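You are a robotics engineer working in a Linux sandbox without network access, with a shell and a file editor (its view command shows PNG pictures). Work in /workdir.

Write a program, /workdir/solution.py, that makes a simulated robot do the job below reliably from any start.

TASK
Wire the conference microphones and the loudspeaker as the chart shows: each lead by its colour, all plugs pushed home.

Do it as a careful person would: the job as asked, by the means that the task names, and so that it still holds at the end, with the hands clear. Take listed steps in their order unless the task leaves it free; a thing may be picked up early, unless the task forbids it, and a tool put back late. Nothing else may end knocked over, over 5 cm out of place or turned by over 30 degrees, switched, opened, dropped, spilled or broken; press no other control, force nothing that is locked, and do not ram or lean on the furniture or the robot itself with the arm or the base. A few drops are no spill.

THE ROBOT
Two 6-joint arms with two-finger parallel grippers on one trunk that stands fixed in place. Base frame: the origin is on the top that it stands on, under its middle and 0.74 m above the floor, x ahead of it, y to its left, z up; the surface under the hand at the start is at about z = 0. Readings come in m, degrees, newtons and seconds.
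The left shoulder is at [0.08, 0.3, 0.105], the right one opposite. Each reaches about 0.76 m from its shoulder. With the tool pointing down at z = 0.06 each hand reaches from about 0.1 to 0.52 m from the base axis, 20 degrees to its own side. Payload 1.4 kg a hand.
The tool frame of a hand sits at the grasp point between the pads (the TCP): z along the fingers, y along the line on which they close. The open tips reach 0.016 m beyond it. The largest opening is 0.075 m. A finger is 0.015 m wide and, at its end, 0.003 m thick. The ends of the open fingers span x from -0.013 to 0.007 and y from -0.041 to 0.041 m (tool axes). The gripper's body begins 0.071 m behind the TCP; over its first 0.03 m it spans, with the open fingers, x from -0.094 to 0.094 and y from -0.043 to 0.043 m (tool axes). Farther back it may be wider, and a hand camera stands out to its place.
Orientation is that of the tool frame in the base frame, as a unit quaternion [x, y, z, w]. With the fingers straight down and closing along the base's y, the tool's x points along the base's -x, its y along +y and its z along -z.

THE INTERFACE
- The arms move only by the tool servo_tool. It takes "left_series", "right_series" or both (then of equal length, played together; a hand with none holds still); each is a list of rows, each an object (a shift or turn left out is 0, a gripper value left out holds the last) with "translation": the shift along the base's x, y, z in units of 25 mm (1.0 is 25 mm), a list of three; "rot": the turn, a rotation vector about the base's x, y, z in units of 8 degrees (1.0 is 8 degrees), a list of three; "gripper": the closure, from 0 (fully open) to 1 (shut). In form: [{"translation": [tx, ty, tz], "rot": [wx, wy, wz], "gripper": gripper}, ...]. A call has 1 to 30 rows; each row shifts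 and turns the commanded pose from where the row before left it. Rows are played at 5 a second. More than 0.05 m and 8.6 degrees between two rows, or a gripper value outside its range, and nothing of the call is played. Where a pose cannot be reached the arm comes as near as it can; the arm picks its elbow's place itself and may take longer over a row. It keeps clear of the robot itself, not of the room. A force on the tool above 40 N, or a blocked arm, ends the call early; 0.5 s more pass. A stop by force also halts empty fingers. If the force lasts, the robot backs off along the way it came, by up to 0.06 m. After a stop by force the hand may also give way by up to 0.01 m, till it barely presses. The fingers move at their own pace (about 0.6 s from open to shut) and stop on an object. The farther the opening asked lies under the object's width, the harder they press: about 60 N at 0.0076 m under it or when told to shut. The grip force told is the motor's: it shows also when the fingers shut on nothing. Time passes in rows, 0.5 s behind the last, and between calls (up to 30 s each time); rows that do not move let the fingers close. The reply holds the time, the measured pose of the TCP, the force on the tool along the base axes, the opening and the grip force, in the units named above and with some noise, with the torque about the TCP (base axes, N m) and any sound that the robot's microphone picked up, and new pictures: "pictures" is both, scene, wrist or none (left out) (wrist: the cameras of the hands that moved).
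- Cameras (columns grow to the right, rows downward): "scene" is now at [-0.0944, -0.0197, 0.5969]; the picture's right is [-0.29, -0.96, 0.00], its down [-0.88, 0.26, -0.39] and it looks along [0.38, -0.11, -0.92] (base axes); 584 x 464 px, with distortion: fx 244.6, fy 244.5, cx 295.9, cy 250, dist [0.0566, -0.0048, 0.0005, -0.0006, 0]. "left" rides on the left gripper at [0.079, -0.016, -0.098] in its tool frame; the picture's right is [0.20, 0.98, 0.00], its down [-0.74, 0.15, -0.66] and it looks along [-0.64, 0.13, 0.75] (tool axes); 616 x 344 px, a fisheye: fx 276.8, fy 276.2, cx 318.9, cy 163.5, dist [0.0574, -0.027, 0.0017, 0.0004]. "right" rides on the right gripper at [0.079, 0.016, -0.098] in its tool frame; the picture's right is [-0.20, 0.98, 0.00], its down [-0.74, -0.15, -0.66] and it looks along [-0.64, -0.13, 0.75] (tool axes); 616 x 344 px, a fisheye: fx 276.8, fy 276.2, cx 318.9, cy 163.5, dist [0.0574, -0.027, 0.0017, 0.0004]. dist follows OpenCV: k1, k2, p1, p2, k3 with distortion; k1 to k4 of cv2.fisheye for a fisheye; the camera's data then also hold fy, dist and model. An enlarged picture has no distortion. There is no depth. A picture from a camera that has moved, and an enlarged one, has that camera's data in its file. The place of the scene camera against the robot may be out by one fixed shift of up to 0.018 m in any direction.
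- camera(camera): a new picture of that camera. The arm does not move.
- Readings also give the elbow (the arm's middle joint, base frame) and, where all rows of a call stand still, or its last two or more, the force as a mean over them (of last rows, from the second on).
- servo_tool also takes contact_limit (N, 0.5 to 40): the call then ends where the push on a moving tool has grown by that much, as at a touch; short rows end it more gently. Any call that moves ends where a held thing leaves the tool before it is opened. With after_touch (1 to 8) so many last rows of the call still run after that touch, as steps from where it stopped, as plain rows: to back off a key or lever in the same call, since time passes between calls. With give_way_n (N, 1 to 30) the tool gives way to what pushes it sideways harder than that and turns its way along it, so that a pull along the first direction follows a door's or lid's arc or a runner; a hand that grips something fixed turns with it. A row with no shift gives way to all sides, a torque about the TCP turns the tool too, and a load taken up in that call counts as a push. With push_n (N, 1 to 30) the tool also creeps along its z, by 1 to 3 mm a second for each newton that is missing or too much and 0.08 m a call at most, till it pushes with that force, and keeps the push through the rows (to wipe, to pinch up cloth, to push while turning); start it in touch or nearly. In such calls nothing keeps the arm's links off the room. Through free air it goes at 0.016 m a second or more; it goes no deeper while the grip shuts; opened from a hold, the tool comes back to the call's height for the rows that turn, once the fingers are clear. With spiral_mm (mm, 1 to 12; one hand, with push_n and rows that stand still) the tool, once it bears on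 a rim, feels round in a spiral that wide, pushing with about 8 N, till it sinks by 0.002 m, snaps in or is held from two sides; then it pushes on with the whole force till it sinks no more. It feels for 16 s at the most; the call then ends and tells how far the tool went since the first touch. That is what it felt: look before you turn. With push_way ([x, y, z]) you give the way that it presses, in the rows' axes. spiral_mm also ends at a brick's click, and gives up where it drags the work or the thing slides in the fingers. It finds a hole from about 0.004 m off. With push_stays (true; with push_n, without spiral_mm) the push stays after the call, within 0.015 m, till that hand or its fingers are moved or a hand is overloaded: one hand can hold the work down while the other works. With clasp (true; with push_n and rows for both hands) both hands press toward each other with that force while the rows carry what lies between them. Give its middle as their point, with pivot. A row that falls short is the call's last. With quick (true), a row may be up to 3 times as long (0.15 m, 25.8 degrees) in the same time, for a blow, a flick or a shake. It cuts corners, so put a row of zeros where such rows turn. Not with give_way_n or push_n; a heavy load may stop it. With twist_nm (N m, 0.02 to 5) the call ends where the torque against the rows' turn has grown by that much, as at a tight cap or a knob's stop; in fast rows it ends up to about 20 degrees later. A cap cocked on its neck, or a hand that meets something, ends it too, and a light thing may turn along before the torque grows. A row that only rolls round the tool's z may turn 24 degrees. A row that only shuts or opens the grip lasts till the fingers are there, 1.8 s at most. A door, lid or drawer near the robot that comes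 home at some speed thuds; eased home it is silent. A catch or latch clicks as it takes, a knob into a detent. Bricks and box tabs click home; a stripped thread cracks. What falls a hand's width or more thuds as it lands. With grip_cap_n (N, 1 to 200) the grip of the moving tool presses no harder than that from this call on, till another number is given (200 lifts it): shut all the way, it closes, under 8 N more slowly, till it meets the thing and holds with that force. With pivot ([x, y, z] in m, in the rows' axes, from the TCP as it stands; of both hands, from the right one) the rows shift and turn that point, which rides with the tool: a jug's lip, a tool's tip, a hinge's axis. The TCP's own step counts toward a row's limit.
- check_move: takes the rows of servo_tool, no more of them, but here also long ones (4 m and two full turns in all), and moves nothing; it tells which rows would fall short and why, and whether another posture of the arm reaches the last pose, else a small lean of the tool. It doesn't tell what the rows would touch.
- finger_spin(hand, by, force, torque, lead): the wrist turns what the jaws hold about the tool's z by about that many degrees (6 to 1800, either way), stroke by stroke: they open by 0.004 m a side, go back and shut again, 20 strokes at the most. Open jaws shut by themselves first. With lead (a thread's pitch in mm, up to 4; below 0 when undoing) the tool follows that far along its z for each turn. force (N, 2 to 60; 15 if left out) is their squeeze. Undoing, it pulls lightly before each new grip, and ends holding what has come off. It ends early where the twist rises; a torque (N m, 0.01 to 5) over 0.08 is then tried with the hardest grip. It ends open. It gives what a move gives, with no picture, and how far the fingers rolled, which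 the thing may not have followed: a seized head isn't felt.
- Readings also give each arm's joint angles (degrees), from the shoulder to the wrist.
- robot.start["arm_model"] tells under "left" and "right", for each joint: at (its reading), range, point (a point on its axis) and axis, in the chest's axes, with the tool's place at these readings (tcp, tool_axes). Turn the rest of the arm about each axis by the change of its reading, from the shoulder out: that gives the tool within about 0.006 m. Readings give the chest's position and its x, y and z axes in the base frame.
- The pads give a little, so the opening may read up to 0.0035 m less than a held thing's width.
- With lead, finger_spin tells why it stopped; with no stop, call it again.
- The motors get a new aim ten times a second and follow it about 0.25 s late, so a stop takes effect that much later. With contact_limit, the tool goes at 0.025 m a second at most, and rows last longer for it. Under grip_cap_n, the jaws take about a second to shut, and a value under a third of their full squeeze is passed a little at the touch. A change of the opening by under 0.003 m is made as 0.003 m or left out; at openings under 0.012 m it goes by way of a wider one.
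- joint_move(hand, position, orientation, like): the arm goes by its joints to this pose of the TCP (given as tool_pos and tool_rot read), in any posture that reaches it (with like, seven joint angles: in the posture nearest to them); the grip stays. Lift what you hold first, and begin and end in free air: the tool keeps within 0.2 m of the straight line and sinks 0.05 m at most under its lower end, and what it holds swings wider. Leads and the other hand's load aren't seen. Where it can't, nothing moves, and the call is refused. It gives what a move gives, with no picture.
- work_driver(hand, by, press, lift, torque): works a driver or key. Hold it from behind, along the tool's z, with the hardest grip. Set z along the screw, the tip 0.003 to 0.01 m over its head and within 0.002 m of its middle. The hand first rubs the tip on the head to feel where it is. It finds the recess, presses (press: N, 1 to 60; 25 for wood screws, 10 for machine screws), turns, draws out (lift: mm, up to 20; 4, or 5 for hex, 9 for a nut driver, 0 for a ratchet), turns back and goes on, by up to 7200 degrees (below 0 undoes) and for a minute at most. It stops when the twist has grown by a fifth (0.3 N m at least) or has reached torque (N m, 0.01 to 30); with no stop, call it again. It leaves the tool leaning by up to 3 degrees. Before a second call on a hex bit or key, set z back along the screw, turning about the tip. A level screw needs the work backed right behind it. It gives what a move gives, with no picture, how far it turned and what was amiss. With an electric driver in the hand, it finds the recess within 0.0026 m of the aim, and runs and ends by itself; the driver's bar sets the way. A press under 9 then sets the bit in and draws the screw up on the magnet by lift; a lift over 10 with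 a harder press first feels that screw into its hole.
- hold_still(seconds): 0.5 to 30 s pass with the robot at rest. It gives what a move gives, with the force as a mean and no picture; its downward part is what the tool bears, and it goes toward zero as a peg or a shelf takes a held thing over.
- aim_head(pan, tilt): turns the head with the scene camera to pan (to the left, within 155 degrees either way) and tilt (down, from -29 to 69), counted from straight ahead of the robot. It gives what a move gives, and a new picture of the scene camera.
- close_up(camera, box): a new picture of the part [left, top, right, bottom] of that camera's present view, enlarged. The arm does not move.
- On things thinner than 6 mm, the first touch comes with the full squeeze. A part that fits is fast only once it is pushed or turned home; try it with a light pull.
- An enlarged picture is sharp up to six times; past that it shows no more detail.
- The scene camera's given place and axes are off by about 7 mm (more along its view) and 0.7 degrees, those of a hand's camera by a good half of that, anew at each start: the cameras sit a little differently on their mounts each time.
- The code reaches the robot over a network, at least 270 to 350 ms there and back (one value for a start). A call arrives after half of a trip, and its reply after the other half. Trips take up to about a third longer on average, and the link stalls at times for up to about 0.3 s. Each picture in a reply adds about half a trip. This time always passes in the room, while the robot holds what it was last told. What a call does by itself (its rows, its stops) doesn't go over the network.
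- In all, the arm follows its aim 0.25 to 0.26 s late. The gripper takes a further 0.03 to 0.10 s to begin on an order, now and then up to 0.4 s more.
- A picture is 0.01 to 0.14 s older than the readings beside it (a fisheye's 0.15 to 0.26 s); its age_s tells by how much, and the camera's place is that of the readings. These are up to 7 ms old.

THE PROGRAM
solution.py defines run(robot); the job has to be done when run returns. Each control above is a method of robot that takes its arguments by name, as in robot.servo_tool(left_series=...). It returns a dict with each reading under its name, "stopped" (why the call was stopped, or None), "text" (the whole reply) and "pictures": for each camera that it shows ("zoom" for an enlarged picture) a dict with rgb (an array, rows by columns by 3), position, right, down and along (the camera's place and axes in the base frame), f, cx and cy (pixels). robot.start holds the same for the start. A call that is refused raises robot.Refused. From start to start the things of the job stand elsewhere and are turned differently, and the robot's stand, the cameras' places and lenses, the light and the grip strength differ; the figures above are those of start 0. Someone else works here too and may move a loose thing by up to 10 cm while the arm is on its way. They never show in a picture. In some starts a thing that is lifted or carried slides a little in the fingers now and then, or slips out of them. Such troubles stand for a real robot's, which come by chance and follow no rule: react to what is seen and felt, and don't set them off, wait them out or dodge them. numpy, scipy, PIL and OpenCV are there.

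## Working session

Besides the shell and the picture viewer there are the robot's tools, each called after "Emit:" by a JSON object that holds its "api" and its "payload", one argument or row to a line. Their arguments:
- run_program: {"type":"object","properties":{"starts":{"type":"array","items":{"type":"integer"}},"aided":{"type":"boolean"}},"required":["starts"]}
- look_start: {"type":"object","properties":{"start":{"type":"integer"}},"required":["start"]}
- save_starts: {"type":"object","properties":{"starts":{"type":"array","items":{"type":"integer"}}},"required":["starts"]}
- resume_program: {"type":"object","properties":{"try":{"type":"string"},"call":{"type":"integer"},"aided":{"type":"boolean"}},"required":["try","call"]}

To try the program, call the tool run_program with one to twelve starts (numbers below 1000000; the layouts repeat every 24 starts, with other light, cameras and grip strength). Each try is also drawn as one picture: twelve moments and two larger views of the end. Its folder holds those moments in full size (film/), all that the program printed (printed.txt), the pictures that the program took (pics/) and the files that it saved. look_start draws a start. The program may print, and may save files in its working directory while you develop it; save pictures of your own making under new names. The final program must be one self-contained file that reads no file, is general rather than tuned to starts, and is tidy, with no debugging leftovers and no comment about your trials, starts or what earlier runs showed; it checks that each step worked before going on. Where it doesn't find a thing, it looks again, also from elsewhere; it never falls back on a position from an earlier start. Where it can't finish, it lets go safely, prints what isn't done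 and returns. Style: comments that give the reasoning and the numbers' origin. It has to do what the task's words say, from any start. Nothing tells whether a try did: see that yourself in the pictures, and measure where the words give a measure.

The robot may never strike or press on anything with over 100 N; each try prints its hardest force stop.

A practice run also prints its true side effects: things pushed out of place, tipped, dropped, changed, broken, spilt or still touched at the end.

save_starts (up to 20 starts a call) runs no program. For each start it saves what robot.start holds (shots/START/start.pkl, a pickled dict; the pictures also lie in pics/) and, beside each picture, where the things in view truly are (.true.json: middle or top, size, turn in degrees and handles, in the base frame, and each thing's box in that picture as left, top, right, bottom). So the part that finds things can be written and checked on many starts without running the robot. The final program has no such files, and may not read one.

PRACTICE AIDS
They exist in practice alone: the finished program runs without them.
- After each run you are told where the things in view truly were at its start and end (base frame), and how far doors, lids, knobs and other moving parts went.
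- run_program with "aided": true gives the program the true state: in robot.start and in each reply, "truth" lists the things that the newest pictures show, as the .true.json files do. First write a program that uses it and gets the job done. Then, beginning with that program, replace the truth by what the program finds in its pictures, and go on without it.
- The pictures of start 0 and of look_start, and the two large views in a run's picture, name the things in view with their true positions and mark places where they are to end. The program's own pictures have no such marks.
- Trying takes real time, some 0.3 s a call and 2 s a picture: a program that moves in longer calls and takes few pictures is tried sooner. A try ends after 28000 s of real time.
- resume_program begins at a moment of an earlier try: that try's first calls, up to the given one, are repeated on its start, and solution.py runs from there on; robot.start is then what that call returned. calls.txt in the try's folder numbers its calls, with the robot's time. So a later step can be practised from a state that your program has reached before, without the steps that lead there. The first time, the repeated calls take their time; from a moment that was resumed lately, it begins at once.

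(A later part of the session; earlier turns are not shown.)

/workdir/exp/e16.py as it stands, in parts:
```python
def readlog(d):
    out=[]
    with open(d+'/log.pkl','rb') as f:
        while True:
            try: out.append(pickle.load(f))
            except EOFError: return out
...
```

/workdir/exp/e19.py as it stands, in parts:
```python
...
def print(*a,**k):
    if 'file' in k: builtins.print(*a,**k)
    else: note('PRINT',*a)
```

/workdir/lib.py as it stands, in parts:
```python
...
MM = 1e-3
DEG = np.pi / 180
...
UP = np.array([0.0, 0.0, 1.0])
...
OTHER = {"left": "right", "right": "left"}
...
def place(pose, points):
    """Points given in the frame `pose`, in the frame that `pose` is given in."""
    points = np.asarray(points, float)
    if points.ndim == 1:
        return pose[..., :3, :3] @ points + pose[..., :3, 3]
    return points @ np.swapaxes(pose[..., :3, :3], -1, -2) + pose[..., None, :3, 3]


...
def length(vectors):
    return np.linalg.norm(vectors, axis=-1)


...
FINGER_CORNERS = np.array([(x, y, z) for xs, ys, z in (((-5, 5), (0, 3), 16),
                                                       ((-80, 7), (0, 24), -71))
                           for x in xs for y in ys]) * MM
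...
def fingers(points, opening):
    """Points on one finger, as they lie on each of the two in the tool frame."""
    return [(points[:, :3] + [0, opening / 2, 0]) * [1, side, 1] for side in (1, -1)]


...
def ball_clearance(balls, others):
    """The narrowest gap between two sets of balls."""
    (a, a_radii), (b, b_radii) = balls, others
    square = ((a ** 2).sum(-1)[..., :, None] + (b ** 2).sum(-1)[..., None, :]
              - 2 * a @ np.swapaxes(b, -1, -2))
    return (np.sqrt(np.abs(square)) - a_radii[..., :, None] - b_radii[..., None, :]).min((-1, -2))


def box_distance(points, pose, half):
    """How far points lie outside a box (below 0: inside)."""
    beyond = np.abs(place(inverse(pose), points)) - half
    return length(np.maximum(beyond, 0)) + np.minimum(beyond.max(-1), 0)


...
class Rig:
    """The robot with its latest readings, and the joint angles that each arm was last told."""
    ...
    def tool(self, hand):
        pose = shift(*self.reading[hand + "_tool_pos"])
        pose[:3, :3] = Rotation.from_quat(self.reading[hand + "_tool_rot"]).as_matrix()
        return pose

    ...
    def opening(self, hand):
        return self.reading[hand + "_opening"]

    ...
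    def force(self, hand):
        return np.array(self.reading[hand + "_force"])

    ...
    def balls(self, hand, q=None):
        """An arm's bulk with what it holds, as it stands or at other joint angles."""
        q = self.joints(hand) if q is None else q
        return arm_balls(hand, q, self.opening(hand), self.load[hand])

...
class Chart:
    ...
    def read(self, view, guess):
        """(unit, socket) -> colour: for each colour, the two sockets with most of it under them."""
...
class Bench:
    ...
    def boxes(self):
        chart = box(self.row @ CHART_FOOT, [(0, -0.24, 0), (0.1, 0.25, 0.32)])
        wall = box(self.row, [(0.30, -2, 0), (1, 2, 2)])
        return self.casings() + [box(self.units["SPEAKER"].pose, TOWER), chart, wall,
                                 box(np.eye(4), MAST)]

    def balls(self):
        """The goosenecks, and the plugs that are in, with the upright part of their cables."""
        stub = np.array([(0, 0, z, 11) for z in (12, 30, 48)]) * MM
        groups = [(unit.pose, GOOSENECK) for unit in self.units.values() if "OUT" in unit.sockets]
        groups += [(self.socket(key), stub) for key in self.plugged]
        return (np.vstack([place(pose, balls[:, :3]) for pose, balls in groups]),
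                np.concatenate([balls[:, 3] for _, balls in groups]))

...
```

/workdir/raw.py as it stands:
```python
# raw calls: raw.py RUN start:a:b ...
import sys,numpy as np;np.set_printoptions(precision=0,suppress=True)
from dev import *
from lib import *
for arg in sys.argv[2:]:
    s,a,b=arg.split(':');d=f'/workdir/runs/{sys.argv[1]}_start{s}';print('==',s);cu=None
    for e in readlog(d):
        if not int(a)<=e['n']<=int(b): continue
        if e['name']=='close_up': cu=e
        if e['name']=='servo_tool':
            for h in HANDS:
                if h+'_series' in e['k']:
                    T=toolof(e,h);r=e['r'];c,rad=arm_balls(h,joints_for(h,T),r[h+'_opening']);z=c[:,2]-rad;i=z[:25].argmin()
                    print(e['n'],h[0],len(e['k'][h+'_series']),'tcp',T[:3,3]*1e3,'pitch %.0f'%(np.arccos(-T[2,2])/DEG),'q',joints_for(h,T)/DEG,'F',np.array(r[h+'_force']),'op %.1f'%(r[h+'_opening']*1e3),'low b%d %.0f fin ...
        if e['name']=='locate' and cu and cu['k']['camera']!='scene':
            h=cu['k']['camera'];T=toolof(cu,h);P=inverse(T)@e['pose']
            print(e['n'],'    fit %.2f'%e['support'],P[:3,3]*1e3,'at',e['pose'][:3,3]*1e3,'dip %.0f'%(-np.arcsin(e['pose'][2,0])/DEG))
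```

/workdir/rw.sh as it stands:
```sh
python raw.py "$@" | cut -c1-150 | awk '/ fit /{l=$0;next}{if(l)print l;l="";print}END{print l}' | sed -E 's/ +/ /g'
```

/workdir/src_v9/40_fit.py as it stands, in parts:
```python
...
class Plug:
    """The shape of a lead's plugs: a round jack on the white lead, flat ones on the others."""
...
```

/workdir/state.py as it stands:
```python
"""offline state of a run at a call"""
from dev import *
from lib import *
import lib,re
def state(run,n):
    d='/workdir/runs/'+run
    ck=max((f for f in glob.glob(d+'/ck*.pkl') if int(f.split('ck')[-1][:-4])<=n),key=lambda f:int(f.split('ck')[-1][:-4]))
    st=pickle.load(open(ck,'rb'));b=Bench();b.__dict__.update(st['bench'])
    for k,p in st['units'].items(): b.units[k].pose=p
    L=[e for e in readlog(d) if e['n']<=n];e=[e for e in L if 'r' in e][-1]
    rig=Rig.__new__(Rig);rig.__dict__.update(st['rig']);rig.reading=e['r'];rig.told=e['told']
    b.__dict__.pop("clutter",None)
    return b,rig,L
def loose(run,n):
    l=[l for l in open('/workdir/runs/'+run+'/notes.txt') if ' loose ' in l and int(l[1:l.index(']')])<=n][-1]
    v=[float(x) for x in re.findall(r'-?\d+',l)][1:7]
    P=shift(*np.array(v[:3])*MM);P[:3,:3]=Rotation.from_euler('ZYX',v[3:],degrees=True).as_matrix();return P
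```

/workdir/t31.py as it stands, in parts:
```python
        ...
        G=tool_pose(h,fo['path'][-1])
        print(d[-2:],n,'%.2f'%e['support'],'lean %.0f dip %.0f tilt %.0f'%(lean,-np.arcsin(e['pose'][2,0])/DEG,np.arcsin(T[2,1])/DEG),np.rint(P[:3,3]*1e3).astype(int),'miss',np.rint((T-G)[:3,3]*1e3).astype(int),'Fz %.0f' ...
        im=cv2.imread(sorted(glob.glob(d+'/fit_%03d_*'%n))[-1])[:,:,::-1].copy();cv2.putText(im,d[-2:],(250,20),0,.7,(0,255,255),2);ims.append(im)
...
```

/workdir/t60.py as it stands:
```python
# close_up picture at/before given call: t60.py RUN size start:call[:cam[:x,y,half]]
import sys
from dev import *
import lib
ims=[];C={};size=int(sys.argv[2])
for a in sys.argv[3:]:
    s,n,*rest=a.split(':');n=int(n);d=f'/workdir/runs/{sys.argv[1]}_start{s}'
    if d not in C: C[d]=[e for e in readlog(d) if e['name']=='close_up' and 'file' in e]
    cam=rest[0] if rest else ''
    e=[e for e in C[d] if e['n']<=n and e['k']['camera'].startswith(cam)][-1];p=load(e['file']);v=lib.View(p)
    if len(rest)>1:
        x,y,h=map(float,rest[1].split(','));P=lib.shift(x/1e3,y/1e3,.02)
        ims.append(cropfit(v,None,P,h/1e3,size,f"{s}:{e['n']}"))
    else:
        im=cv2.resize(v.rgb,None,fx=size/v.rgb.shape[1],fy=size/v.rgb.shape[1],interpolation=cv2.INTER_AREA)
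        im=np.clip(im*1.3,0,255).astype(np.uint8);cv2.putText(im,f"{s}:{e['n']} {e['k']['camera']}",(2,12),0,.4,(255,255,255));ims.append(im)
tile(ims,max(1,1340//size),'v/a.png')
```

View /workdir/v/a.png

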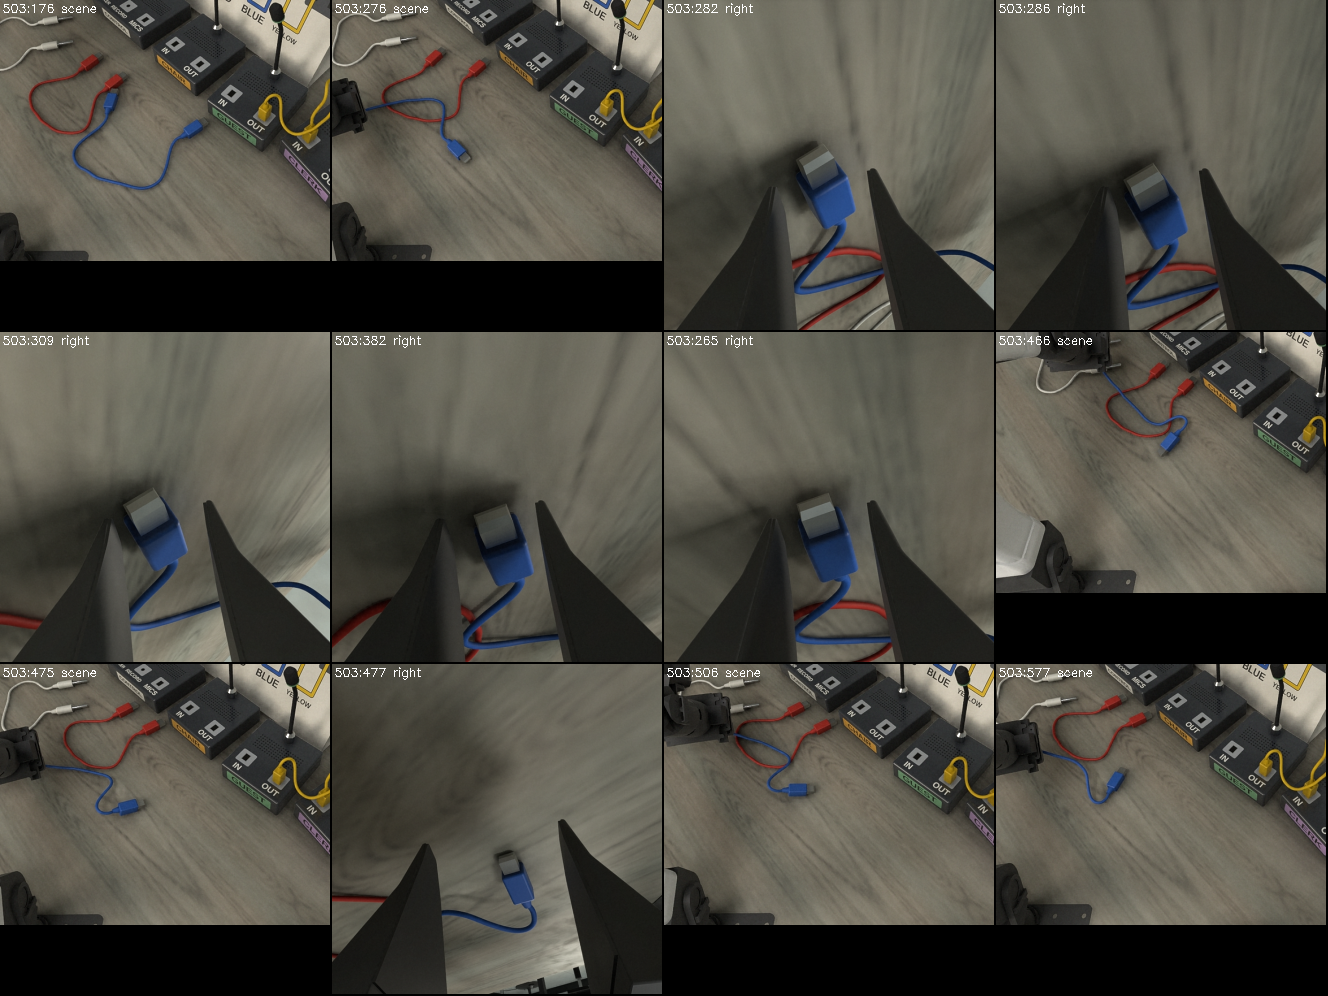

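```bash
cd /workdir; cat > t81.py <<'E'
from state import *
import sys
np.set_printoptions(suppress=True,precision=1,linewidth=150)
for d in sorted(glob.glob('runs/048_start*')):
    L=readlog('/workdir/'+d);loc=[e for e in L if e['name']=='locate'];R={e['n']:e for e in L if 'r' in e}
    lines=open(d+'/notes.txt').read().split('\n');pick=None
    for l in lines:
        if '] pick ' in l: pick=l
        if '] pass_to' in l: pick=None
        if '] take ' in l and pick:
            n=int(l[1:l.index(']')]);hand,part=l.split()[2:4]
            m=max(e['n'] for e in loc if e['n']<n);f=max((e for e in loc if e['n']==m),key=lambda e:e['support'])
            rig=Rig.__new__(Rig);rig.reading=R[m]['r'];T=rig.tool(hand);plug=Plug(f['shape']);P=f['pose']
            up=P[2,:3] # base z in plug frame
            k=1+np.abs(up[1:]).argmax();nrm=P[:3,k]*np.sign(up[k])
            if plug.is_round: nrm=UP-P[:3,0]*P[2,0];nrm/=length(nrm)
            tips=place(T,np.array([(5,0,16),(-5,0,16)])*MM)
            fing=place(T,np.vstack(fingers(FINGER_CORNERS,rig.opening(hand))))
            if part=='nose': print(d[-3:],n,hand,plug.colour,l.split()[4],'tips rel axis',(tips-P[:3,3])@nrm*1e3,'lowest %.1f'%(((fing-P[:3,3])@nrm).min()*1e3),'tilt %.0f'%(np.arcsin(T[:3,1]@nrm)/DEG),'err',np.arcsin(up[[0,3-k]])/DEG,'Fz',rig.force(hand)[2],'along',(tips-P[:3,3])@P[:3,0]*1e3)
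            pick=None
E
python t81.py; grep -n 'PLUG_FACE\b.*=\|PLUG_RADIUS.*=\|leash' src/*.py | head; sed -n '/^class Plug/,/^def /p' src/40_fit.py | head -60
```

```text
480 86 right red 10.5 tips rel axis [-3.5  1.4] lowest -3.5 tilt -0 err [-4.1 -4.1] Fz 0.0 along [30.2 21.5]
480 196 left blue 10.5 tips rel axis [-3.2 -0. ] lowest -3.3 tilt -0 err [-0.5 -3.6] Fz -0.5 along [32.4 22.9]
480 304 right white 0.0 tips rel axis [-0.3  4.5] lowest -3.7 tilt 11 err [ -8.4 -13.3] Fz 1.3 along [33.5 24.7]
480 350 right white 4.8 tips rel axis [-3.  2.] lowest -3.4 tilt -1 err [-7.4  0.5] Fz 0.2 along [33.  24.3]
480 462 left yellow 0.0 tips rel axis [1.6 4.4] lowest -5.9 tilt -24 err [-3.  -2.3] Fz -0.5 along [31.6 22.1]
480 485 left yellow 10.5 tips rel axis [-1.6  3.3] lowest -5.3 tilt -12 err [-2.3 -3.2] Fz -1.3 along [31.9 23.2]
480 639 left yellow 6.7 tips rel axis [-1.2 -5.2] lowest -5.2 tilt 0 err [-3.8  4.2] Fz -0.6 along [20.5 29.7]
481 80 right red 10.5 tips rel axis [-5. -0.] lowest -5.2 tilt 1 err [0.4 1.5] Fz 0.1 along [30.8 22.2]
481 195 left blue 10.5 tips rel axis [-2.9  0.2] lowest -6.6 tilt 12 err [ 0.8 -2.2] Fz 0.8 along [33.9 24.4]
481 307 right white 4.8 tips rel axis [-4.5 -1.4] lowest -6.2 tilt -6 err [ 1.5 -7.6] Fz 0.8 along [35.5 25.9]
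481 474 left yellow 10.5 tips rel axis [-2.2  1.8] lowest -5.7 tilt -11 err [-2.6 -0.4] Fz 0.0 along [33.1 23.9]
483 90 left red 10.5 tips rel axis [-5.5 -0.5] lowest -5.8 tilt 1 err [-3.2  0.2] Fz -0.1 along [29.  20.4]
483 196 left blue 10.5 tips rel axis [-3.8 -0.7] lowest -4.4 tilt -2 err [-2.1  1.2] Fz -0.8 along [32.4 22.9]
483 302 right white 4.7 tips rel axis [-4.3  0.7] lowest -4.7 tilt -1 err [0.4 0.8] Fz 0.3 along [34.3 25.6]
483 422 left yellow 10.5 tips rel axis [-5.7 -0.7] lowest -5.9 tilt 1 err [-2.8 -0. ] Fz -0.8 along [31.7 23. ]
484 79 right red 10.5 tips rel axis [-3.5  1.5] lowest -3.8 tilt -1 err [ 0.9 -2.2] Fz -1.4 along [30.9 22.3]
484 100 right red 10.5 tips rel axis [-4.2  0.8] lowest -4.3 tilt -0 err [-0.6 -2.7] Fz -0.1 along [29.7 21. ]
484 204 left blue 10.5 tips rel axis [-3.8  1.3] lowest -4.0 tilt 0 err [-1.8  1.8] Fz -1.7 along [29.4 20.8]
484 316 right white 4.8 tips rel axis [-4.4 -0.3] lowest -4.8 tilt 1 err [-4.3 -1.6] Fz -0.8 along [34.7 25.6]
484 427 left yellow 10.5 tips rel axis [-3.8  1. ] lowest -3.8 tilt 0 err [-5.2  3.4] Fz -0.8 along [29.8 21. ]
486 104 right red 10.4 tips rel axis [-2.8  1.1] lowest -6.7 tilt 12 err [ 0.2 -5.2] Fz -0.1 along [34.  24.9]
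486 216 left blue 10.4 tips rel axis [-4.2 -1.1] lowest -4.3 tilt 0 err [ 1.4 -0.9] Fz -1.3 along [32.6 23.1]
486 357 right white 4.9 tips rel axis [-3.9  1. ] lowest -5.6 tilt -6 err [-8.3  3.7] Fz -0.8 along [32.8 24. ]
486 547 left yellow 10.4 tips rel axis [-4.2  0.9] lowest -4.2 tilt 0 err [ 1.3 -0.9] Fz -1.1 along [29.8 21.1]
489 84 right red 10.5 tips rel axis [-3.3  1.7] lowest -3.4 tilt -0 err [ 0. -4.] Fz 0.5 along [29.6 21. ]
489 200 left blue 10.5 tips rel axis [-3.9  1.1] lowest -4.0 tilt 0 err [-3.   3.6] Fz 0.5 along [29.7 21. ]
489 303 right white 4.7 tips rel axis [-2.7  2.3] lowest -4.8 tilt 7 err [-0.8 -7.7] Fz -1.4 along [34.1 25.4]
489 415 left yellow 10.5 tips rel axis [-1.6  1.4] lowest -5.4 tilt -12 err [-2.7  3. ] Fz -1.4 along [32.9 23.4]
490 89 left blue 10.6 tips rel axis [-2.4  2.5] lowest -6.3 tilt -12 err [ 2.1 -0.2] Fz 0.2 along [29.1 20.5]
490 193 right red 10.6 tips rel axis [-2.8  2.2] lowest -2.9 tilt 0 err [-5.9 -1. ] Fz 0.2 along [30.8 22.1]
490 297 left yellow 10.6 tips rel axis [-5.2 -0.1] lowest -5.2 tilt 0 err [ 2.2 -0.1] Fz -0.2 along [30.8 22.2]
490 414 right white 4.8 tips rel axis [-4.  -0.9] lowest -6.4 tilt 8 err [-0.9 -6.5] Fz 0.4 along [37.2 27.7]
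491 96 right red 10.5 tips rel axis [-5.2 -0.2] lowest -5.3 tilt 0 err [3.3 1.1] Fz 0.6 along [31.  22.4]
491 237 left blue 10.5 tips rel axis [-3.5  1.5] lowest -3.5 tilt 0 err [3.6 1.6] Fz 0.1 along [31.  22.4]
491 349 right white 4.8 tips rel axis [-5.6 -0.6] lowest -7.3 tilt 6 err [ 4.1 -6.3] Fz -1.2 along [33.2 24.5]
491 468 left yellow 10.5 tips rel axis [-2.2  1.8] lowest -6.0 tilt -12 err [1.6 0.1] Fz 2.0 along [30.1 21. ]
492 82 right red 10.4 tips rel axis [-5.2 -1.2] lowest -5.3 tilt -1 err [-0.5 -0. ] Fz 0.0 along [32.8 23.6]
492 195 left blue 10.4 tips rel axis [-5.6 -0.6] lowest -5.7 tilt -0 err [ 1.9 -0.8] Fz -1.3 along [32.5 23.8]
492 300 right white 4.3 tips rel axis [-0.5  4.5] lowest -3.7 tilt 10 err [ -6.1 -11.7] Fz 0.4 along [31.2 22.6]
492 470 left yellow 10.4 tips rel axis [-3.7  1.3] lowest -3.8 tilt 0 err [1.4 1.7] Fz -1.2 along [30.2 21.6]
500 95 right yellow 0.0 tips rel axis [1.7 4.6] lowest -5.3 tilt 23 err [-0.  -0.8] Fz 1.2 along [31.3 21.8]
500 113 right yellow 0.0 tips rel axis [1.9 4.8] lowest -5.7 tilt 25 err [-0.3  0.5] Fz -0.3 along [34.6 25.1]
500 218 right yellow 10.6 tips rel axis [-4.6  1.7] lowest -4.8 tilt 1 err [ 0.4 -0.3] Fz 0.2 along [26.9 19.1]
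500 347 right blue 0.0 tips rel axis [2.2 5.2] lowest -5.2 tilt 24 err [-0.4 -0.6] Fz -0.5 along [33.7 24.3]
500 365 right blue 10.6 tips rel axis [-4.8  0.2] lowest -4.8 tilt -0 err [-0.7 -1. ] Fz 0.7 along [31.1 22.4]
500 481 right red 10.6 tips rel axis [-1.7  2.3] lowest -5.3 tilt 11 err [-0.3 -0.8] Fz -0.2 along [32.5 23.4]
500 620 right white 4.9 tips rel axis [-6. -1.] lowest -6.0 tilt -0 err [-0.4 -1.6] Fz -0.6 along [33.6 25. ]
502 117 right red 10.6 tips rel axis [-5.2 -0.2] lowest -5.3 tilt 0 err [0.2 0.8] Fz 0.6 along [31.3 22.6]
502 245 left blue 10.6 tips rel axis [-4.7  0.7] lowest -4.8 tilt -0 err [-5.2  0.8] Fz -0.1 along [29.3 20.9]
502 353 right white 5.1 tips rel axis [-1.6 -6. ] lowest -6.1 tilt 1 err [1.4 1.3] Fz 0.5 along [21.9 30.9]
502 473 left yellow 10.6 tips rel axis [-5.4 -0.5] lowest -9.4 tilt -13 err [4.5 1.3] Fz -0.5 along [31.7 23.1]
503 119 right yellow 10.4 tips rel axis [-3.2  1.6] lowest -3.3 tilt -0 err [-8.9 -4.9] Fz 0.7 along [31.3 22.6]
503 287 right blue 0.0 tips rel axis [4.7 8.5] lowest -2.3 tilt 23 err [-7.9 -5.6] Fz -0.7 along [31.1 22. ]
503 310 right blue 0.0 tips rel axis [5.  9.5] lowest -2.0 tilt 23 err [-6.4 -3.8] Fz -0.7 along [27.5 18.8]
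503 360 right blue 0.0 tips rel axis [0.8 4.7] lowest -6.6 tilt 24 err [-4.8 -5.2] Fz -1.4 along [29. 20.]
503 383 right blue 0.0 tips rel axis [-0.2  3.8] lowest -3.9 tilt 12 err [-6.7 -3.2] Fz -1.7 along [31.6 22.5]
503 670 right blue 10.4 tips rel axis [-2.4  1.6] lowest -6.0 tilt -12 err [-6.9  2.3] Fz -0.8 along [31.9 22.8]
503 802 right red 10.7 tips rel axis [-4. -1.] lowest -7.8 tilt 12 err [ 1.5 -6.2] Fz -1.7 along [35.  25.4]
src/40_fit.py:195:PLUG_FACE, PLUG_TAIL, PLUG_RADIUS = 14.5 * MM, -24.4 * MM, 7.5 * MM  # the same on all plugs
src/40_fit.py:206:        self.leash = LEASH
src/70_plan.py:299:        marks = [0.05, 0.13, plug.leash - 0.02, plug.leash]
src/70_plan.py:360:            marks = [0.1, plug.leash - 0.03, plug.leash]
src/85_hands.py:85:                    gaps += [self.plug.leash + 0.04 - length(np.subtract(*tails)),
src/90_job.py:131:        self.plug.leash = KNOTTED_LEASH
class Plug:
    """The shape of a lead's plugs: a round jack on the white lead, flat ones on the others."""

    def __init__(self, colour):
        self.colour = colour
        self.leash = LEASH
        self.jaws = ()  # the fingers that hold it, as solids in its frame
        self.is_round = colour == "white"
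        if self.is_round:
            self.body = turned_part((-14.5, 6.0), (-12.5, 7.5), (14.5, 7.5))
            self.nose = turned_part((14.5, 3.1), (42.2, 3.1), (43.7, 1.6))
        else:
            self.body = block(-14.5, 14.5, 17, 15, 2.15)
            self.nose = np.vstack([block(14.5, 25.3, 11.75, 8), block(25.3, 27.5, 11.15, 3.6)])
        self.boot = turned_part((-24.4, 3.2), (-14.5, 5.0))
        self.corners = np.vstack([self.body, self.boot, self.nose])
        self.tip = self.nose[:, X].max()
        self.alike = np.arange(0, 360, 10 if self.is_round else 180)  # rolls that change nothing

    def turns(self, yaws, dips, rolls):
        """All combinations of some angles (degrees); a round plug looks the same at any roll."""
        yaw, dip, roll = choices(yaws, dips, [0] if self.is_round else rolls) * DEG
        return turn(Z, yaw) @ turn(Y, dip) @ turn(X, roll)

    def outline(self, view, pose):
        """Points on the outlines of body, boot and nose, their normals, and which are painted."""
        def in_sight(points, *solids):
            return ~hidden(view, place(pose, points), [place(pose, s) for s in (*self.jaws, *solids)])

        parts = [self.body, self.boot, self.nose]
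        hulls = [cv2.convexHull(np.float32(view.pixels(place(pose, part))), returnPoints=False)
                 for part in parts]
        loops = [part[hull[:, 0]] for part, hull in zip(parts, hulls)]
        eye = place(inverse(pose), view.eye)
        nose_on = eye[X] > PLUG_FACE
        pieces = []
        for part, loop in zip(parts, loops):
            points, normals = along_loop(view, pose, loop)
            outside = view.pixels(place(pose, points)) + 2 * normals
            free = in_sight(points) & (points[:, X] > PLUG_TAIL + 0.1 * MM)  # the cable goes on there
            for other, other_loop in zip(parts, loops):
                # Where two parts overlap, only the step between metal and paint shows.
                if other is not part and (part if nose_on else other) is not self.nose:
                    free &= ~within(outside, view.pixels(place(pose, other_loop)))
            pieces.append((points[free], normals[free], np.full(free.sum(), part is not self.nose)))
        if self.is_round and nose_on:  # a white face in the shade shows best against its own side
            points, normals = along_loop(view, pose, self.body[self.body[:, X] > 0])
            free = (np.sum(((eye - points) * points)[:, Y:], 1) > 0) & in_sight(points, self.nose)
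            pieces.append((points[free], -normals[free], free[free]))
        return tuple(np.concatenate(piece) for piece in zip(*pieces))

    def contrast(self, inside, outside):
        own, beyond = tint(inside, self.colour), tint(outside, self.colour)
        if not self.is_round:
            return ramp(own, 0.25, 0.5) * (1 - ramp(beyond / np.maximum(own, 0.25), 0.35, 0.75))
        # White is told by being lighter than its background, though its shaded side may be darker.
        step = np.log((inside.sum(-1) + 9) / (outside.sum(-1) + 9))
        return own * np.max([1 - beyond, ramp(step, 0, 0.25), 0.5 * ramp(-step, 0, 0.15)], 0)
```

```bash
cd /workdir; cat > t82.py <<'E'
from state import *
np.set_printoptions(suppress=True,precision=0,linewidth=150)
for run,n,hand in (('503',44,'left'),('503',57,'left'),('480',56,'left'),('480',60,'left'),('502',63,'left'),('502',65,'left'),('502',653,'right')):
    b,rig,L=state('048_start'+run,n)
    c,r=rig.balls(hand)
    oc,orr=b.balls()
    D=length(c[:,None]-oc)-r[:,None]-orr;i,j=np.unravel_index(D.argmin(),D.shape)
    bx=np.array([box_distance(c,*e)-r for e in b.boxes()])[:,5:12];k,m=np.unravel_index(bx.argmin(),bx.shape)
    o,ro=rig.balls(OTHER[hand])
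    self_=length(c[14:17,None]-c[5:12])-r[14:17,None]-r[5:12]
    print(run,n,'goose',i,oc[j]*1e3,round(D.min()*1e3),'box',k,m+5,round(bx.min()*1e3),'other',round(ball_clearance((c[:12],r[:12]),(o,ro))*1e3),'cam-forearm',round(self_.min()*1e3),c[9:12].ravel()*1e3)
for run,n,hand in (('503',477,'right'),('503',508,'right'),('503',457,'right'),('502',533,'left')):
    b,rig,L=state('048_start'+run,n)
    loc=[e for e in L if e['name']=='locate'];m=loc[-1]['n']
    E=lambda P:(P[:3,3]*1e3,Rotation.from_matrix(P[:3,:3]).as_euler('ZYX',degrees=True))
    print(run,n,'head',E(loose('048_start'+run,n)),[(round(e['support'],2),E(e['pose'])) for e in loc if e['n']==m and e['support']>.6])
E
python t82.py; grep -h -B1 -A1 'leant' runs/048_start480/calls.txt | head -5 | cut -c1-300; python - <<'E'
from dev import *
e=[e for e in readlog('/workdir/runs/048_start480') if e['n']==56 and 'r' in e][0];print(e['r']['text'][-700:])
E
```

```text
503 44 goose 10 [328. -64. 220.] 2 box 8 5 95 other 216 cam-forearm 49 [274.  -0. 266. 292. -25. 227. 292. -24. 188.]
503 57 goose 11 [328. -64. 220.] 6 box 8 5 99 other 216 cam-forearm 49 [279.  10. 297. 298. -15. 258. 297. -14. 219.]
480 56 goose 39 [518. -95. 111.] 181 box 5 11 25 other 180 cam-forearm 22 [414. 201. 240. 448. 192. 204. 450. 191. 165.]
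480 60 goose 14 [497. -95. 220.] 171 box 5 11 37 other 153 cam-forearm 21 [400. 182. 218. 437. 169. 187. 443. 167. 148.]
502 63 goose 39 [ 487. -101.  220.] 196 box 5 11 14 other 195 cam-forearm 22 [390. 231. 261. 421. 225. 223. 421. 225. 184.]
502 65 goose 39 [ 487. -101.  220.] 230 box 5 11 56 other 181 cam-forearm 22 [332. 239. 260. 369. 231. 227. 374. 230. 189.]
502 653 goose 10 [ 492. -415.  220.] 18 box 4 11 108 other 480 cam-forearm 51 [ 409. -361.  264.  442. -367.  228.  443. -367.  188.]
503 477 head (array([245., 194.,   8.]), array([-71.,   3.,   0.])) [(np.float64(0.67), (array([242., 218.,  36.]), array([-66.,   9.,   6.]))), (np.float64(0.86), (array([241., 221.,  34.]), array([-63.,  22.,   4.]))), (np.float64(0.61), (array([246., 204.,  41.]), array([-63.,  11.,  94.])))]
503 508 head (array([275., 203.,   8.]), array([-87.,   4.,  -0.])) [(np.float64(0.69), (array([271., 227.,  38.]), array([-81.,  10.,   4.]))), (np.float64(0.88), (array([271., 230.,  35.]), array([-78.,  24.,   2.]))), (np.float64(0.63), (array([270., 203.,  51.]), array([-89., -17., 100.]))), (np.float64(0.63), (array([271., 218.,  40.]), array([-79.,  16.,  88.]))), (np.float64(0.63), (array([270., 202.,  52.]), array([-89., -17., 101.])))]
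503 457 head (array([170., 190.,   8.]), array([-77.,   4.,  -1.])) [(np.float64(0.75), (array([163., 212.,  43.]), array([-73.,  16.,   4.]))), (np.float64(0.83), (array([162., 218.,  41.]), array([-71.,  24.,   2.]))), (np.float64(0.6), (array([166., 199.,  45.]), array([-71.,  15.,  93.])))]
502 533 head (array([ 301., -321.,    7.]), array([120.,  -5.,  -6.])) [(np.float64(0.62), (array([ 309., -338.,   25.]), array([120.,   2.,   1.]))), (np.float64(0.73), (array([ 316., -349.,   21.]), array([116.,  14.,   1.]))), (np.float64(0.74), (array([ 317., -351.,   20.]), array([116.,  15.,   2.]))), (np.float64(0.9), (array([ 300., -324.,   27.]), array([118.,   2.,  91.])))]
 0.01]
left_opening: 0.0271
left_finger_force: 0.0
left_joint angles: [15.6, 26.3, 0.0, 101.4, 52.5, 32.1, 81.2]
left_elbow: [0.192, 0.263, 0.342]
right_tool_pos: [0.3431, -0.0137, 0.1165]
right_tool_rot: [0.088, 0.737, 0.66, 0.114]
right_force: [0.7, 0.0, 0.3]
right_wrist_torque: [-0.02, 0.04, -0.01]
right_opening: 0.0105
right_finger_force: 60.3
right_joint angles: [22.6, 15.5, 0.0, 145.3, -61.5, 39.6, 79.9]
right_elbow: [0.144, -0.2649, 0.359]
left joints allow a turn about the tool's z of: [210.0, -30.0]
the left forearm leant on something, up to 7 N
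chest position: [0.0001, 0.0001, 0.1051]
chest axes: [[1.0, 0.0, 0.0001], [0.0, 1.0, 0.0], [-0.0001, 0.0, 1.0]]
head pan, tilt: [0.0, 49.9]
```

```bash
cd /workdir; grep -h -e RETRY -e 'EXTRA stopped' runs/048_start{480,481,483,484,489,490,491,492,500}/notes.txt | grep -v "heard': 'snap" | grep -v 'press<' | cut -c1-170 | grep -v EXTRA; ./rw.sh 048 480:486:492 480:546:550 481:348:351; python t60.py 048 440 480:489:r 480:546:r 480:557:s
```

```text
[304] RETRY stopped in row 2 (right hand): the held thing left the tool; the commanded pose is now the @ grip<take<pick<pick_up<fetch_far_end
[331] RETRY the right hand does not get to the plug @ close_in<pick<pick_up<fetch_far_end<connect
[445] RETRY no loose yellow plug is in sight @ loose_plugs<fetch_far_end<connect<work<run
[462] RETRY the left hand shut on 0.0 mm, not on a plug's nose @ take<pick<pick_up<fetch_far_end<connect
[489] RETRY the right camera does not show GUEST @ look<run<plug_first<connect<work
[548] RETRY stopped in row 8 (right hand): the held thing left the tool; the commanded pose is now the @ travel<lay_out<fetch_far_end<connect<work
[549] RETRY the right hand no longer holds the yellow plug @ check_grip<check_hold<fetch_far_end<connect<work
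[616] RETRY the left hand cannot get at the yellow plug @ pick<pick_up<fetch_far_end<connect<work
[664] RETRY right hand out of reach, approached as far as the arm can @ grip<let_go<leave<plug_first<connect
[667] RETRY right hand out of reach, approached as far as the arm can @ let_go<leave<plug_first<connect<work
[335] RETRY the left camera does not show the white plug @ track<close_in<meet<pass_to<hand_over
[338] RETRY the white plug is no longer in place in the fingers @ check_hold<recover<pass_to<hand_over<connect
[346] RETRY the left camera does not show the white plug @ find<meet<pass_to<hand_over<connect
[348] RETRY the white plug is no longer in place in the fingers @ check_hold<recover<pass_to<hand_over<connect
[350] RETRY left hand out of reach, approached as far as the arm can @ travel<move<find<meet<pass_to
[80] RETRY stopped in row 6 (right hand): the held thing left the tool; the commanded pose is now the @ glide<pick<pick_up<fetch_far_end<connect
[210] RETRY no loose blue plug is in sight @ loose_plugs<fetch_far_end<connect<work<run
[218] RETRY the blue plug cannot be got at @ pick_up<fetch_far_end<connect<work<run
[313] RETRY stopped in row 5 (right hand): the held thing left the tool; the commanded pose is now the @ stroke<stroke<feel<insert<run
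[332] RETRY the right hand no longer holds the white plug @ check_grip<meet<pass_to<hand_over<connect
[332] RETRY the right hand no longer holds the white plug @ check_grip<recover<pass_to<hand_over<connect
[95] RETRY the right hand shut on 0.0 mm, not on a plug's nose @ take<pick<pick_up<fetch_far_end<connect
[113] RETRY the right hand shut on 0.0 mm, not on a plug's nose @ take<pick<pick_up<fetch_far_end<connect
[117] RETRY there is no place to lay the lead out with this grip @ plan_lay_out<plan_lay_out<fetch_far_end<connect<work
[117] RETRY there is no place to lay the lead out with this grip @ plan_lay_out<plan_lay_out<fetch_far_end<connect<work
[117] RETRY there is no place to lay the lead out with this grip @ plan_lay_out<plan_lay_out<fetch_far_end<connect<work
[195] RETRY the yellow plug cannot be got at @ pick_up<fetch_far_end<connect<work<run
[347] RETRY the right hand shut on 0.0 mm, not on a plug's nose @ take<pick<pick_up<fetch_far_end<connect
[570] RETRY the right hand does not get to the plug @ close_in<meet<pass_to<regrip<fetch
[600] RETRY there is no place to lay the lead out with this grip @ plan_lay_out<plan_lay_out<fetch_far_end<connect<work
== 480
486 l 8 tcp [ 222.7 -128.9 73. ] pitch 33 q [-66.7 22.1 93.5 31.8 -5.1 7.5] F [-0.2 -1.2 -0.7] op 10.5 low b0 45 fing 57 
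487 l 16 tcp [ 279.2 -174.7 94.7] pitch 64 q [-53.1 24. 113.3 -18.8 -25.7 70. ] F [-0.5 1.4 -0.8] op 10.3 low b0 45 fing 80 
487 r 16 tcp [ 375. -310. 117.8] pitch 52 q [ -2.9 -25.7 138.9 15.3 2.9 3.2] F [-0.3 0.1 0.3] op 14.1 low b0 45 fing 105 
488 r 4 tcp [ 376.5 -307.8 118. ] pitch 52 q [ -2.8 -25.9 139.5 14. 3.3 2.7] F [-0.2 0. -0.1] op 14.1 low b0 45 fing 105 
489 fit 0.37 [14.3 66.8 81. ] at [ 430.2 -239.7 57.2] dip 6
491 l 15 tcp [ 285.2 -152.7 61.6] pitch 28 q [-62.3 38.2 69.5 45.3 -7. -12.4] F [-1. 0.9 0.7] op 10.3 low b0 45 fing 46 
492 l 11 tcp [ 290. -151.2 29. ] pitch 28 q [-61.9 38.9 75.9 37.7 -6.9 -13.1] F [-1.7 3.5 -0.9] op 10.5 low b0 45 fing 13 
== 480
546 l 21 tcp [278.7 299.6 335.5] pitch 51 q [ 0.2 -29.4 85.5 73.1 -0.5 -0.2] F [ 0.4 -0.2 0.3] op 34.4 low b0 45 fing 322 
547 fit 0.63 [ 1.1 -0. 10.2] at [ 278.3 -133.9 121.1] dip -0
548 r 14 tcp [262.8 -63.1 104.6] pitch 24 q [ 29.3 2.6 114. 61.4 24. -100.2] F [ 0.2 -1. -0.7] op 6.3 low b0 45 fing 88 stopped in row 8 (
== 481
348 fit 0.00 [-30.1 0. 22.8] at [305.2 109.5 125. ] dip -12
349 r 10 tcp [348.4 158.4 135.2] pitch 34 q [ 66.6 41.1 54.4 53.8 -16.6 55.2] F [-2.2 -5.6 -2.8] op 4.8 low b0 45 fing 119 
350 l 27 tcp [302. 253.6 238.5] pitch 31 q [ 15.4 -13.6 98.5 80.8 -28. 52.6] F [ 0.3 -0.4 2.5] op 59.7 low b0 45 fing 209 
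```

View /workdir/v/a.png

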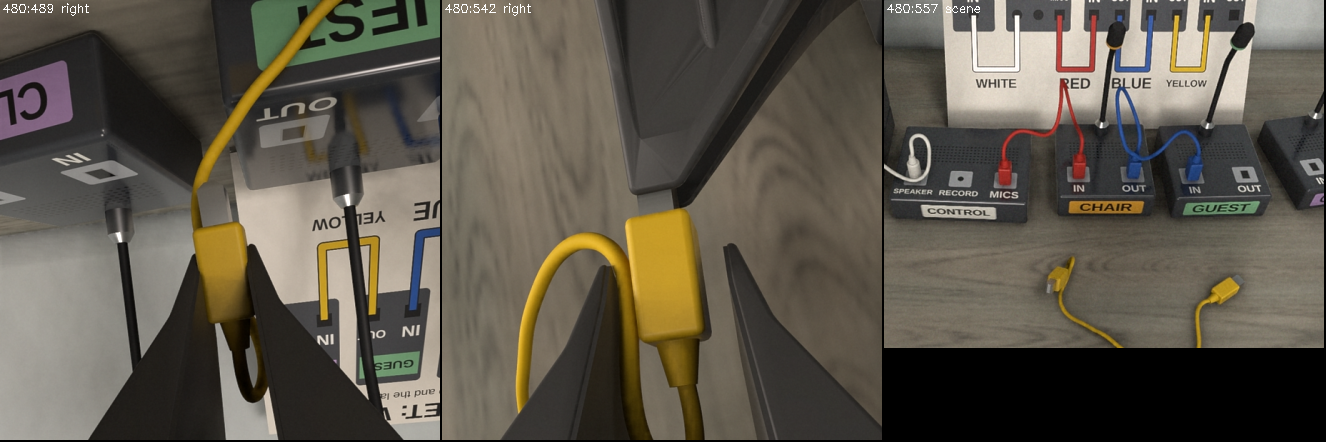

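```bash
cd /workdir; cat rep.py; cat exp/e19.py exp/lim.py; cat src/50_units.py | sed -n 1,95p; ./nn.sh 048 480:540:549 480:655:670
```

```text
def rep(p,a,b,n=1):
    s=open(p).read();assert a in s,(p,a[:60]);open(p,'w').write(s.replace(a,b) if n==0 else s.replace(a,b,n))
def between(p,a,b,new):
    s=open(p).read();i=s.index(a);j=s.index(b,i+1) if b else len(s);open(p,'w').write(s[:i]+new+s[j:])
import builtins
def print(*a,**k):
    if 'file' in k: builtins.print(*a,**k)
    else: note('PRINT',*a)
LIMIT[0]=2200
# ------------------------------------------------------------------------------------------------
# The units.  A unit's frame sits on its top, in the middle of its row of sockets: x toward its
# back, y to the left.  The sizes were measured in enlarged pictures.
# ------------------------------------------------------------------------------------------------

UNIT_HEIGHT, UNIT_FRONT, UNIT_BACK = 42 * MM, -36.4 * MM, 93.6 * MM


def rounded_loop(depth, width, rounding):
    """A level rectangle with round corners; sizes in mm, points in metres."""
    angles = np.add.outer(np.arange(4) * 90, np.linspace(0.01, 89.99, 5)).ravel() * DEG
    circle = np.column_stack([np.cos(angles), np.sin(angles), 0 * angles])
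    return (np.sign(circle) * (np.array([depth, width, 0]) / 2 - rounding) + rounding * circle) * MM


PLATE = rounded_loop(26, 28, 3)  # the light grey plate round each socket
FLAT_HOLE, ROUND_HOLE = rounded_loop(12.5, 8.8, 0.1), rounded_loop(7.2, 7.2, 3.59)
LABEL = place(shift(UNIT_FRONT, 0, -21.1 * MM) @ turn(Y, 90 * DEG), rounded_loop(24, 92, 2.5))


@dataclass
class Unit:
    name: str
    width: float
    sockets: dict  # name -> (y, whether it is round), from left to right
    pose: np.ndarray = None
    is_round = False

    def socket(self, name):
        return self.pose @ shift(y=self.sockets[name][0])

    def outline(self, view, pose):
        """The edges of what is light on the dark casing: the label, and the plates' two rims."""
        loops = [(LABEL, 1, 2 * MM)]
        for y, is_round in self.sockets.values():
            hole = ROUND_HOLE if is_round else FLAT_HOLE
            loops += [(PLATE + [0, y, 0], 1, 0.8 * MM), (hole + [0, y, 0], -1, 0.8 * MM)]
        pieces = []
        for loop, outward, spacing in loops:
            points, normals = along_loop(view, pose, loop, spacing)
            pieces.append((points, outward * normals, np.full(len(points), True)))
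        return tuple(np.concatenate(piece) for piece in zip(*pieces))

    @staticmethod
    def contrast(inside, outside):
        darker = ramp(np.log((inside.max(-1) + 3) / (outside.max(-1) + 3)), 0.05, 0.4)
        return darker * tint(outside, "white")


def make_units():
    in_and_out = {"IN": (34 * MM, False), "OUT": (-34 * MM, False)}
    units = [Unit("SPEAKER", 0.11, {"IN": (0.0, True)}),
             Unit("CONTROL", 0.17, {"SPEAKER": (56 * MM, True), "RECORD": (0.0, True),
                                    "MICS": (-56 * MM, False)})]
    units += [Unit(name, 0.12, in_and_out) for name in ("CHAIR", "GUEST", "CLERK")]
    return {unit.name: unit for unit in units}


def label_names(rgb, grey):
    """The units that a label's colour may stand for; `grey` is something grey in the same light.

    The limits are half of what the orange, the green and the purple label measure.
    """
    r, g, b = np.log((rgb + 3) / (grey + 3))
    greenness = g - (r + b) / 2
    if r - b > 0.6:
        return ["CHAIR"]
    if abs(greenness) > 0.1:
        return ["GUEST" if greenness > 0 else "CLERK"]
    return ["SPEAKER", "CONTROL"]


def plate_likeness(view, frame, xs, ys):
    """For a millimetre grid on a level: how much lighter than hole and surround a plate would be."""
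    pixels = view.pixels(place(frame, grid(xs, ys, 0)))
    light = np.log(cv2.GaussianBlur(sample(view.rgb, pixels).sum(-1), (0, 0), 0.8) + 9)

    def ring(radius):
        angles = np.linspace(0, 2 * np.pi, 16, endpoint=False)
        steps = np.rint(radius * np.column_stack([np.cos(angles), np.sin(angles)])).astype(int)
        return np.sort([np.roll(light, step, (0, 1)) for step in steps], 0)

    # The ranks allow for a cable across the plate and for the lettering in front of it.
    likeness = ring(10.5)[3:9].mean(0) - np.maximum(ring(2)[4:].mean(0), ring(21)[9])
    return likeness * view.shows(pixels, 10), light


def find_plates(view, middle, radius):
    """The poses of the free socket plates round a point, each up to quarter turns."""
    steps = np.arange(-radius, radius, MM)
    frame = shift(middle[X], middle[Y], UNIT_HEIGHT)
    likeness, light = plate_likeness(view, frame, steps, steps)
    labels, count = ndimage.label(likeness > 0.3)
    yaws = np.arange(0, 90, 2) * DEG
    corners = place(turn(Z, yaws), grid([-12, -10, 10, 12], [-12, -10, 10, 12], 0).reshape(-1, 3))
== 480: [543] take right body 14.5 [0.6 -0.3 10.6] lean 130 [543] let_go left t=1508 [547] landing [299 25 8](88,0,0) 0 [547] lay_out right t=1517 [548]  held thing left the tool; the commanded pose is now t [548] RETRY stopped in row 8 (right hand): the held thing le [549] RETRY the right hand no longer holds the yellow plug @ [549] SETBACK far the right hand no longer holds the yellow  
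== 480: [656] tip [-1.4 0.2 -3.3] axis [1.1 -0.2] p20:77.3 [659]  arm was blocked; the commanded pose is now the measur [659] RETRY stopped in row 6 (right hand): the arm was block p20:72.3 p20:72.1 [662] EXTRA None {'heard': 'snap'} p20:68.3 [663] HOME ('GUEST', 'OUT') t=1851 [663] let_go right t=1851 [664] EXTRA None {'right hand out of reach, approached as fa [664] RETRY right hand out of reach, approached as far as th [666] let_go right t=1858 [667] EXTRA None {'right hand out of reach, approached as fa [667] RETRY right hand out of reach, approached as far as th [668] pass_to right body t=1863 
```

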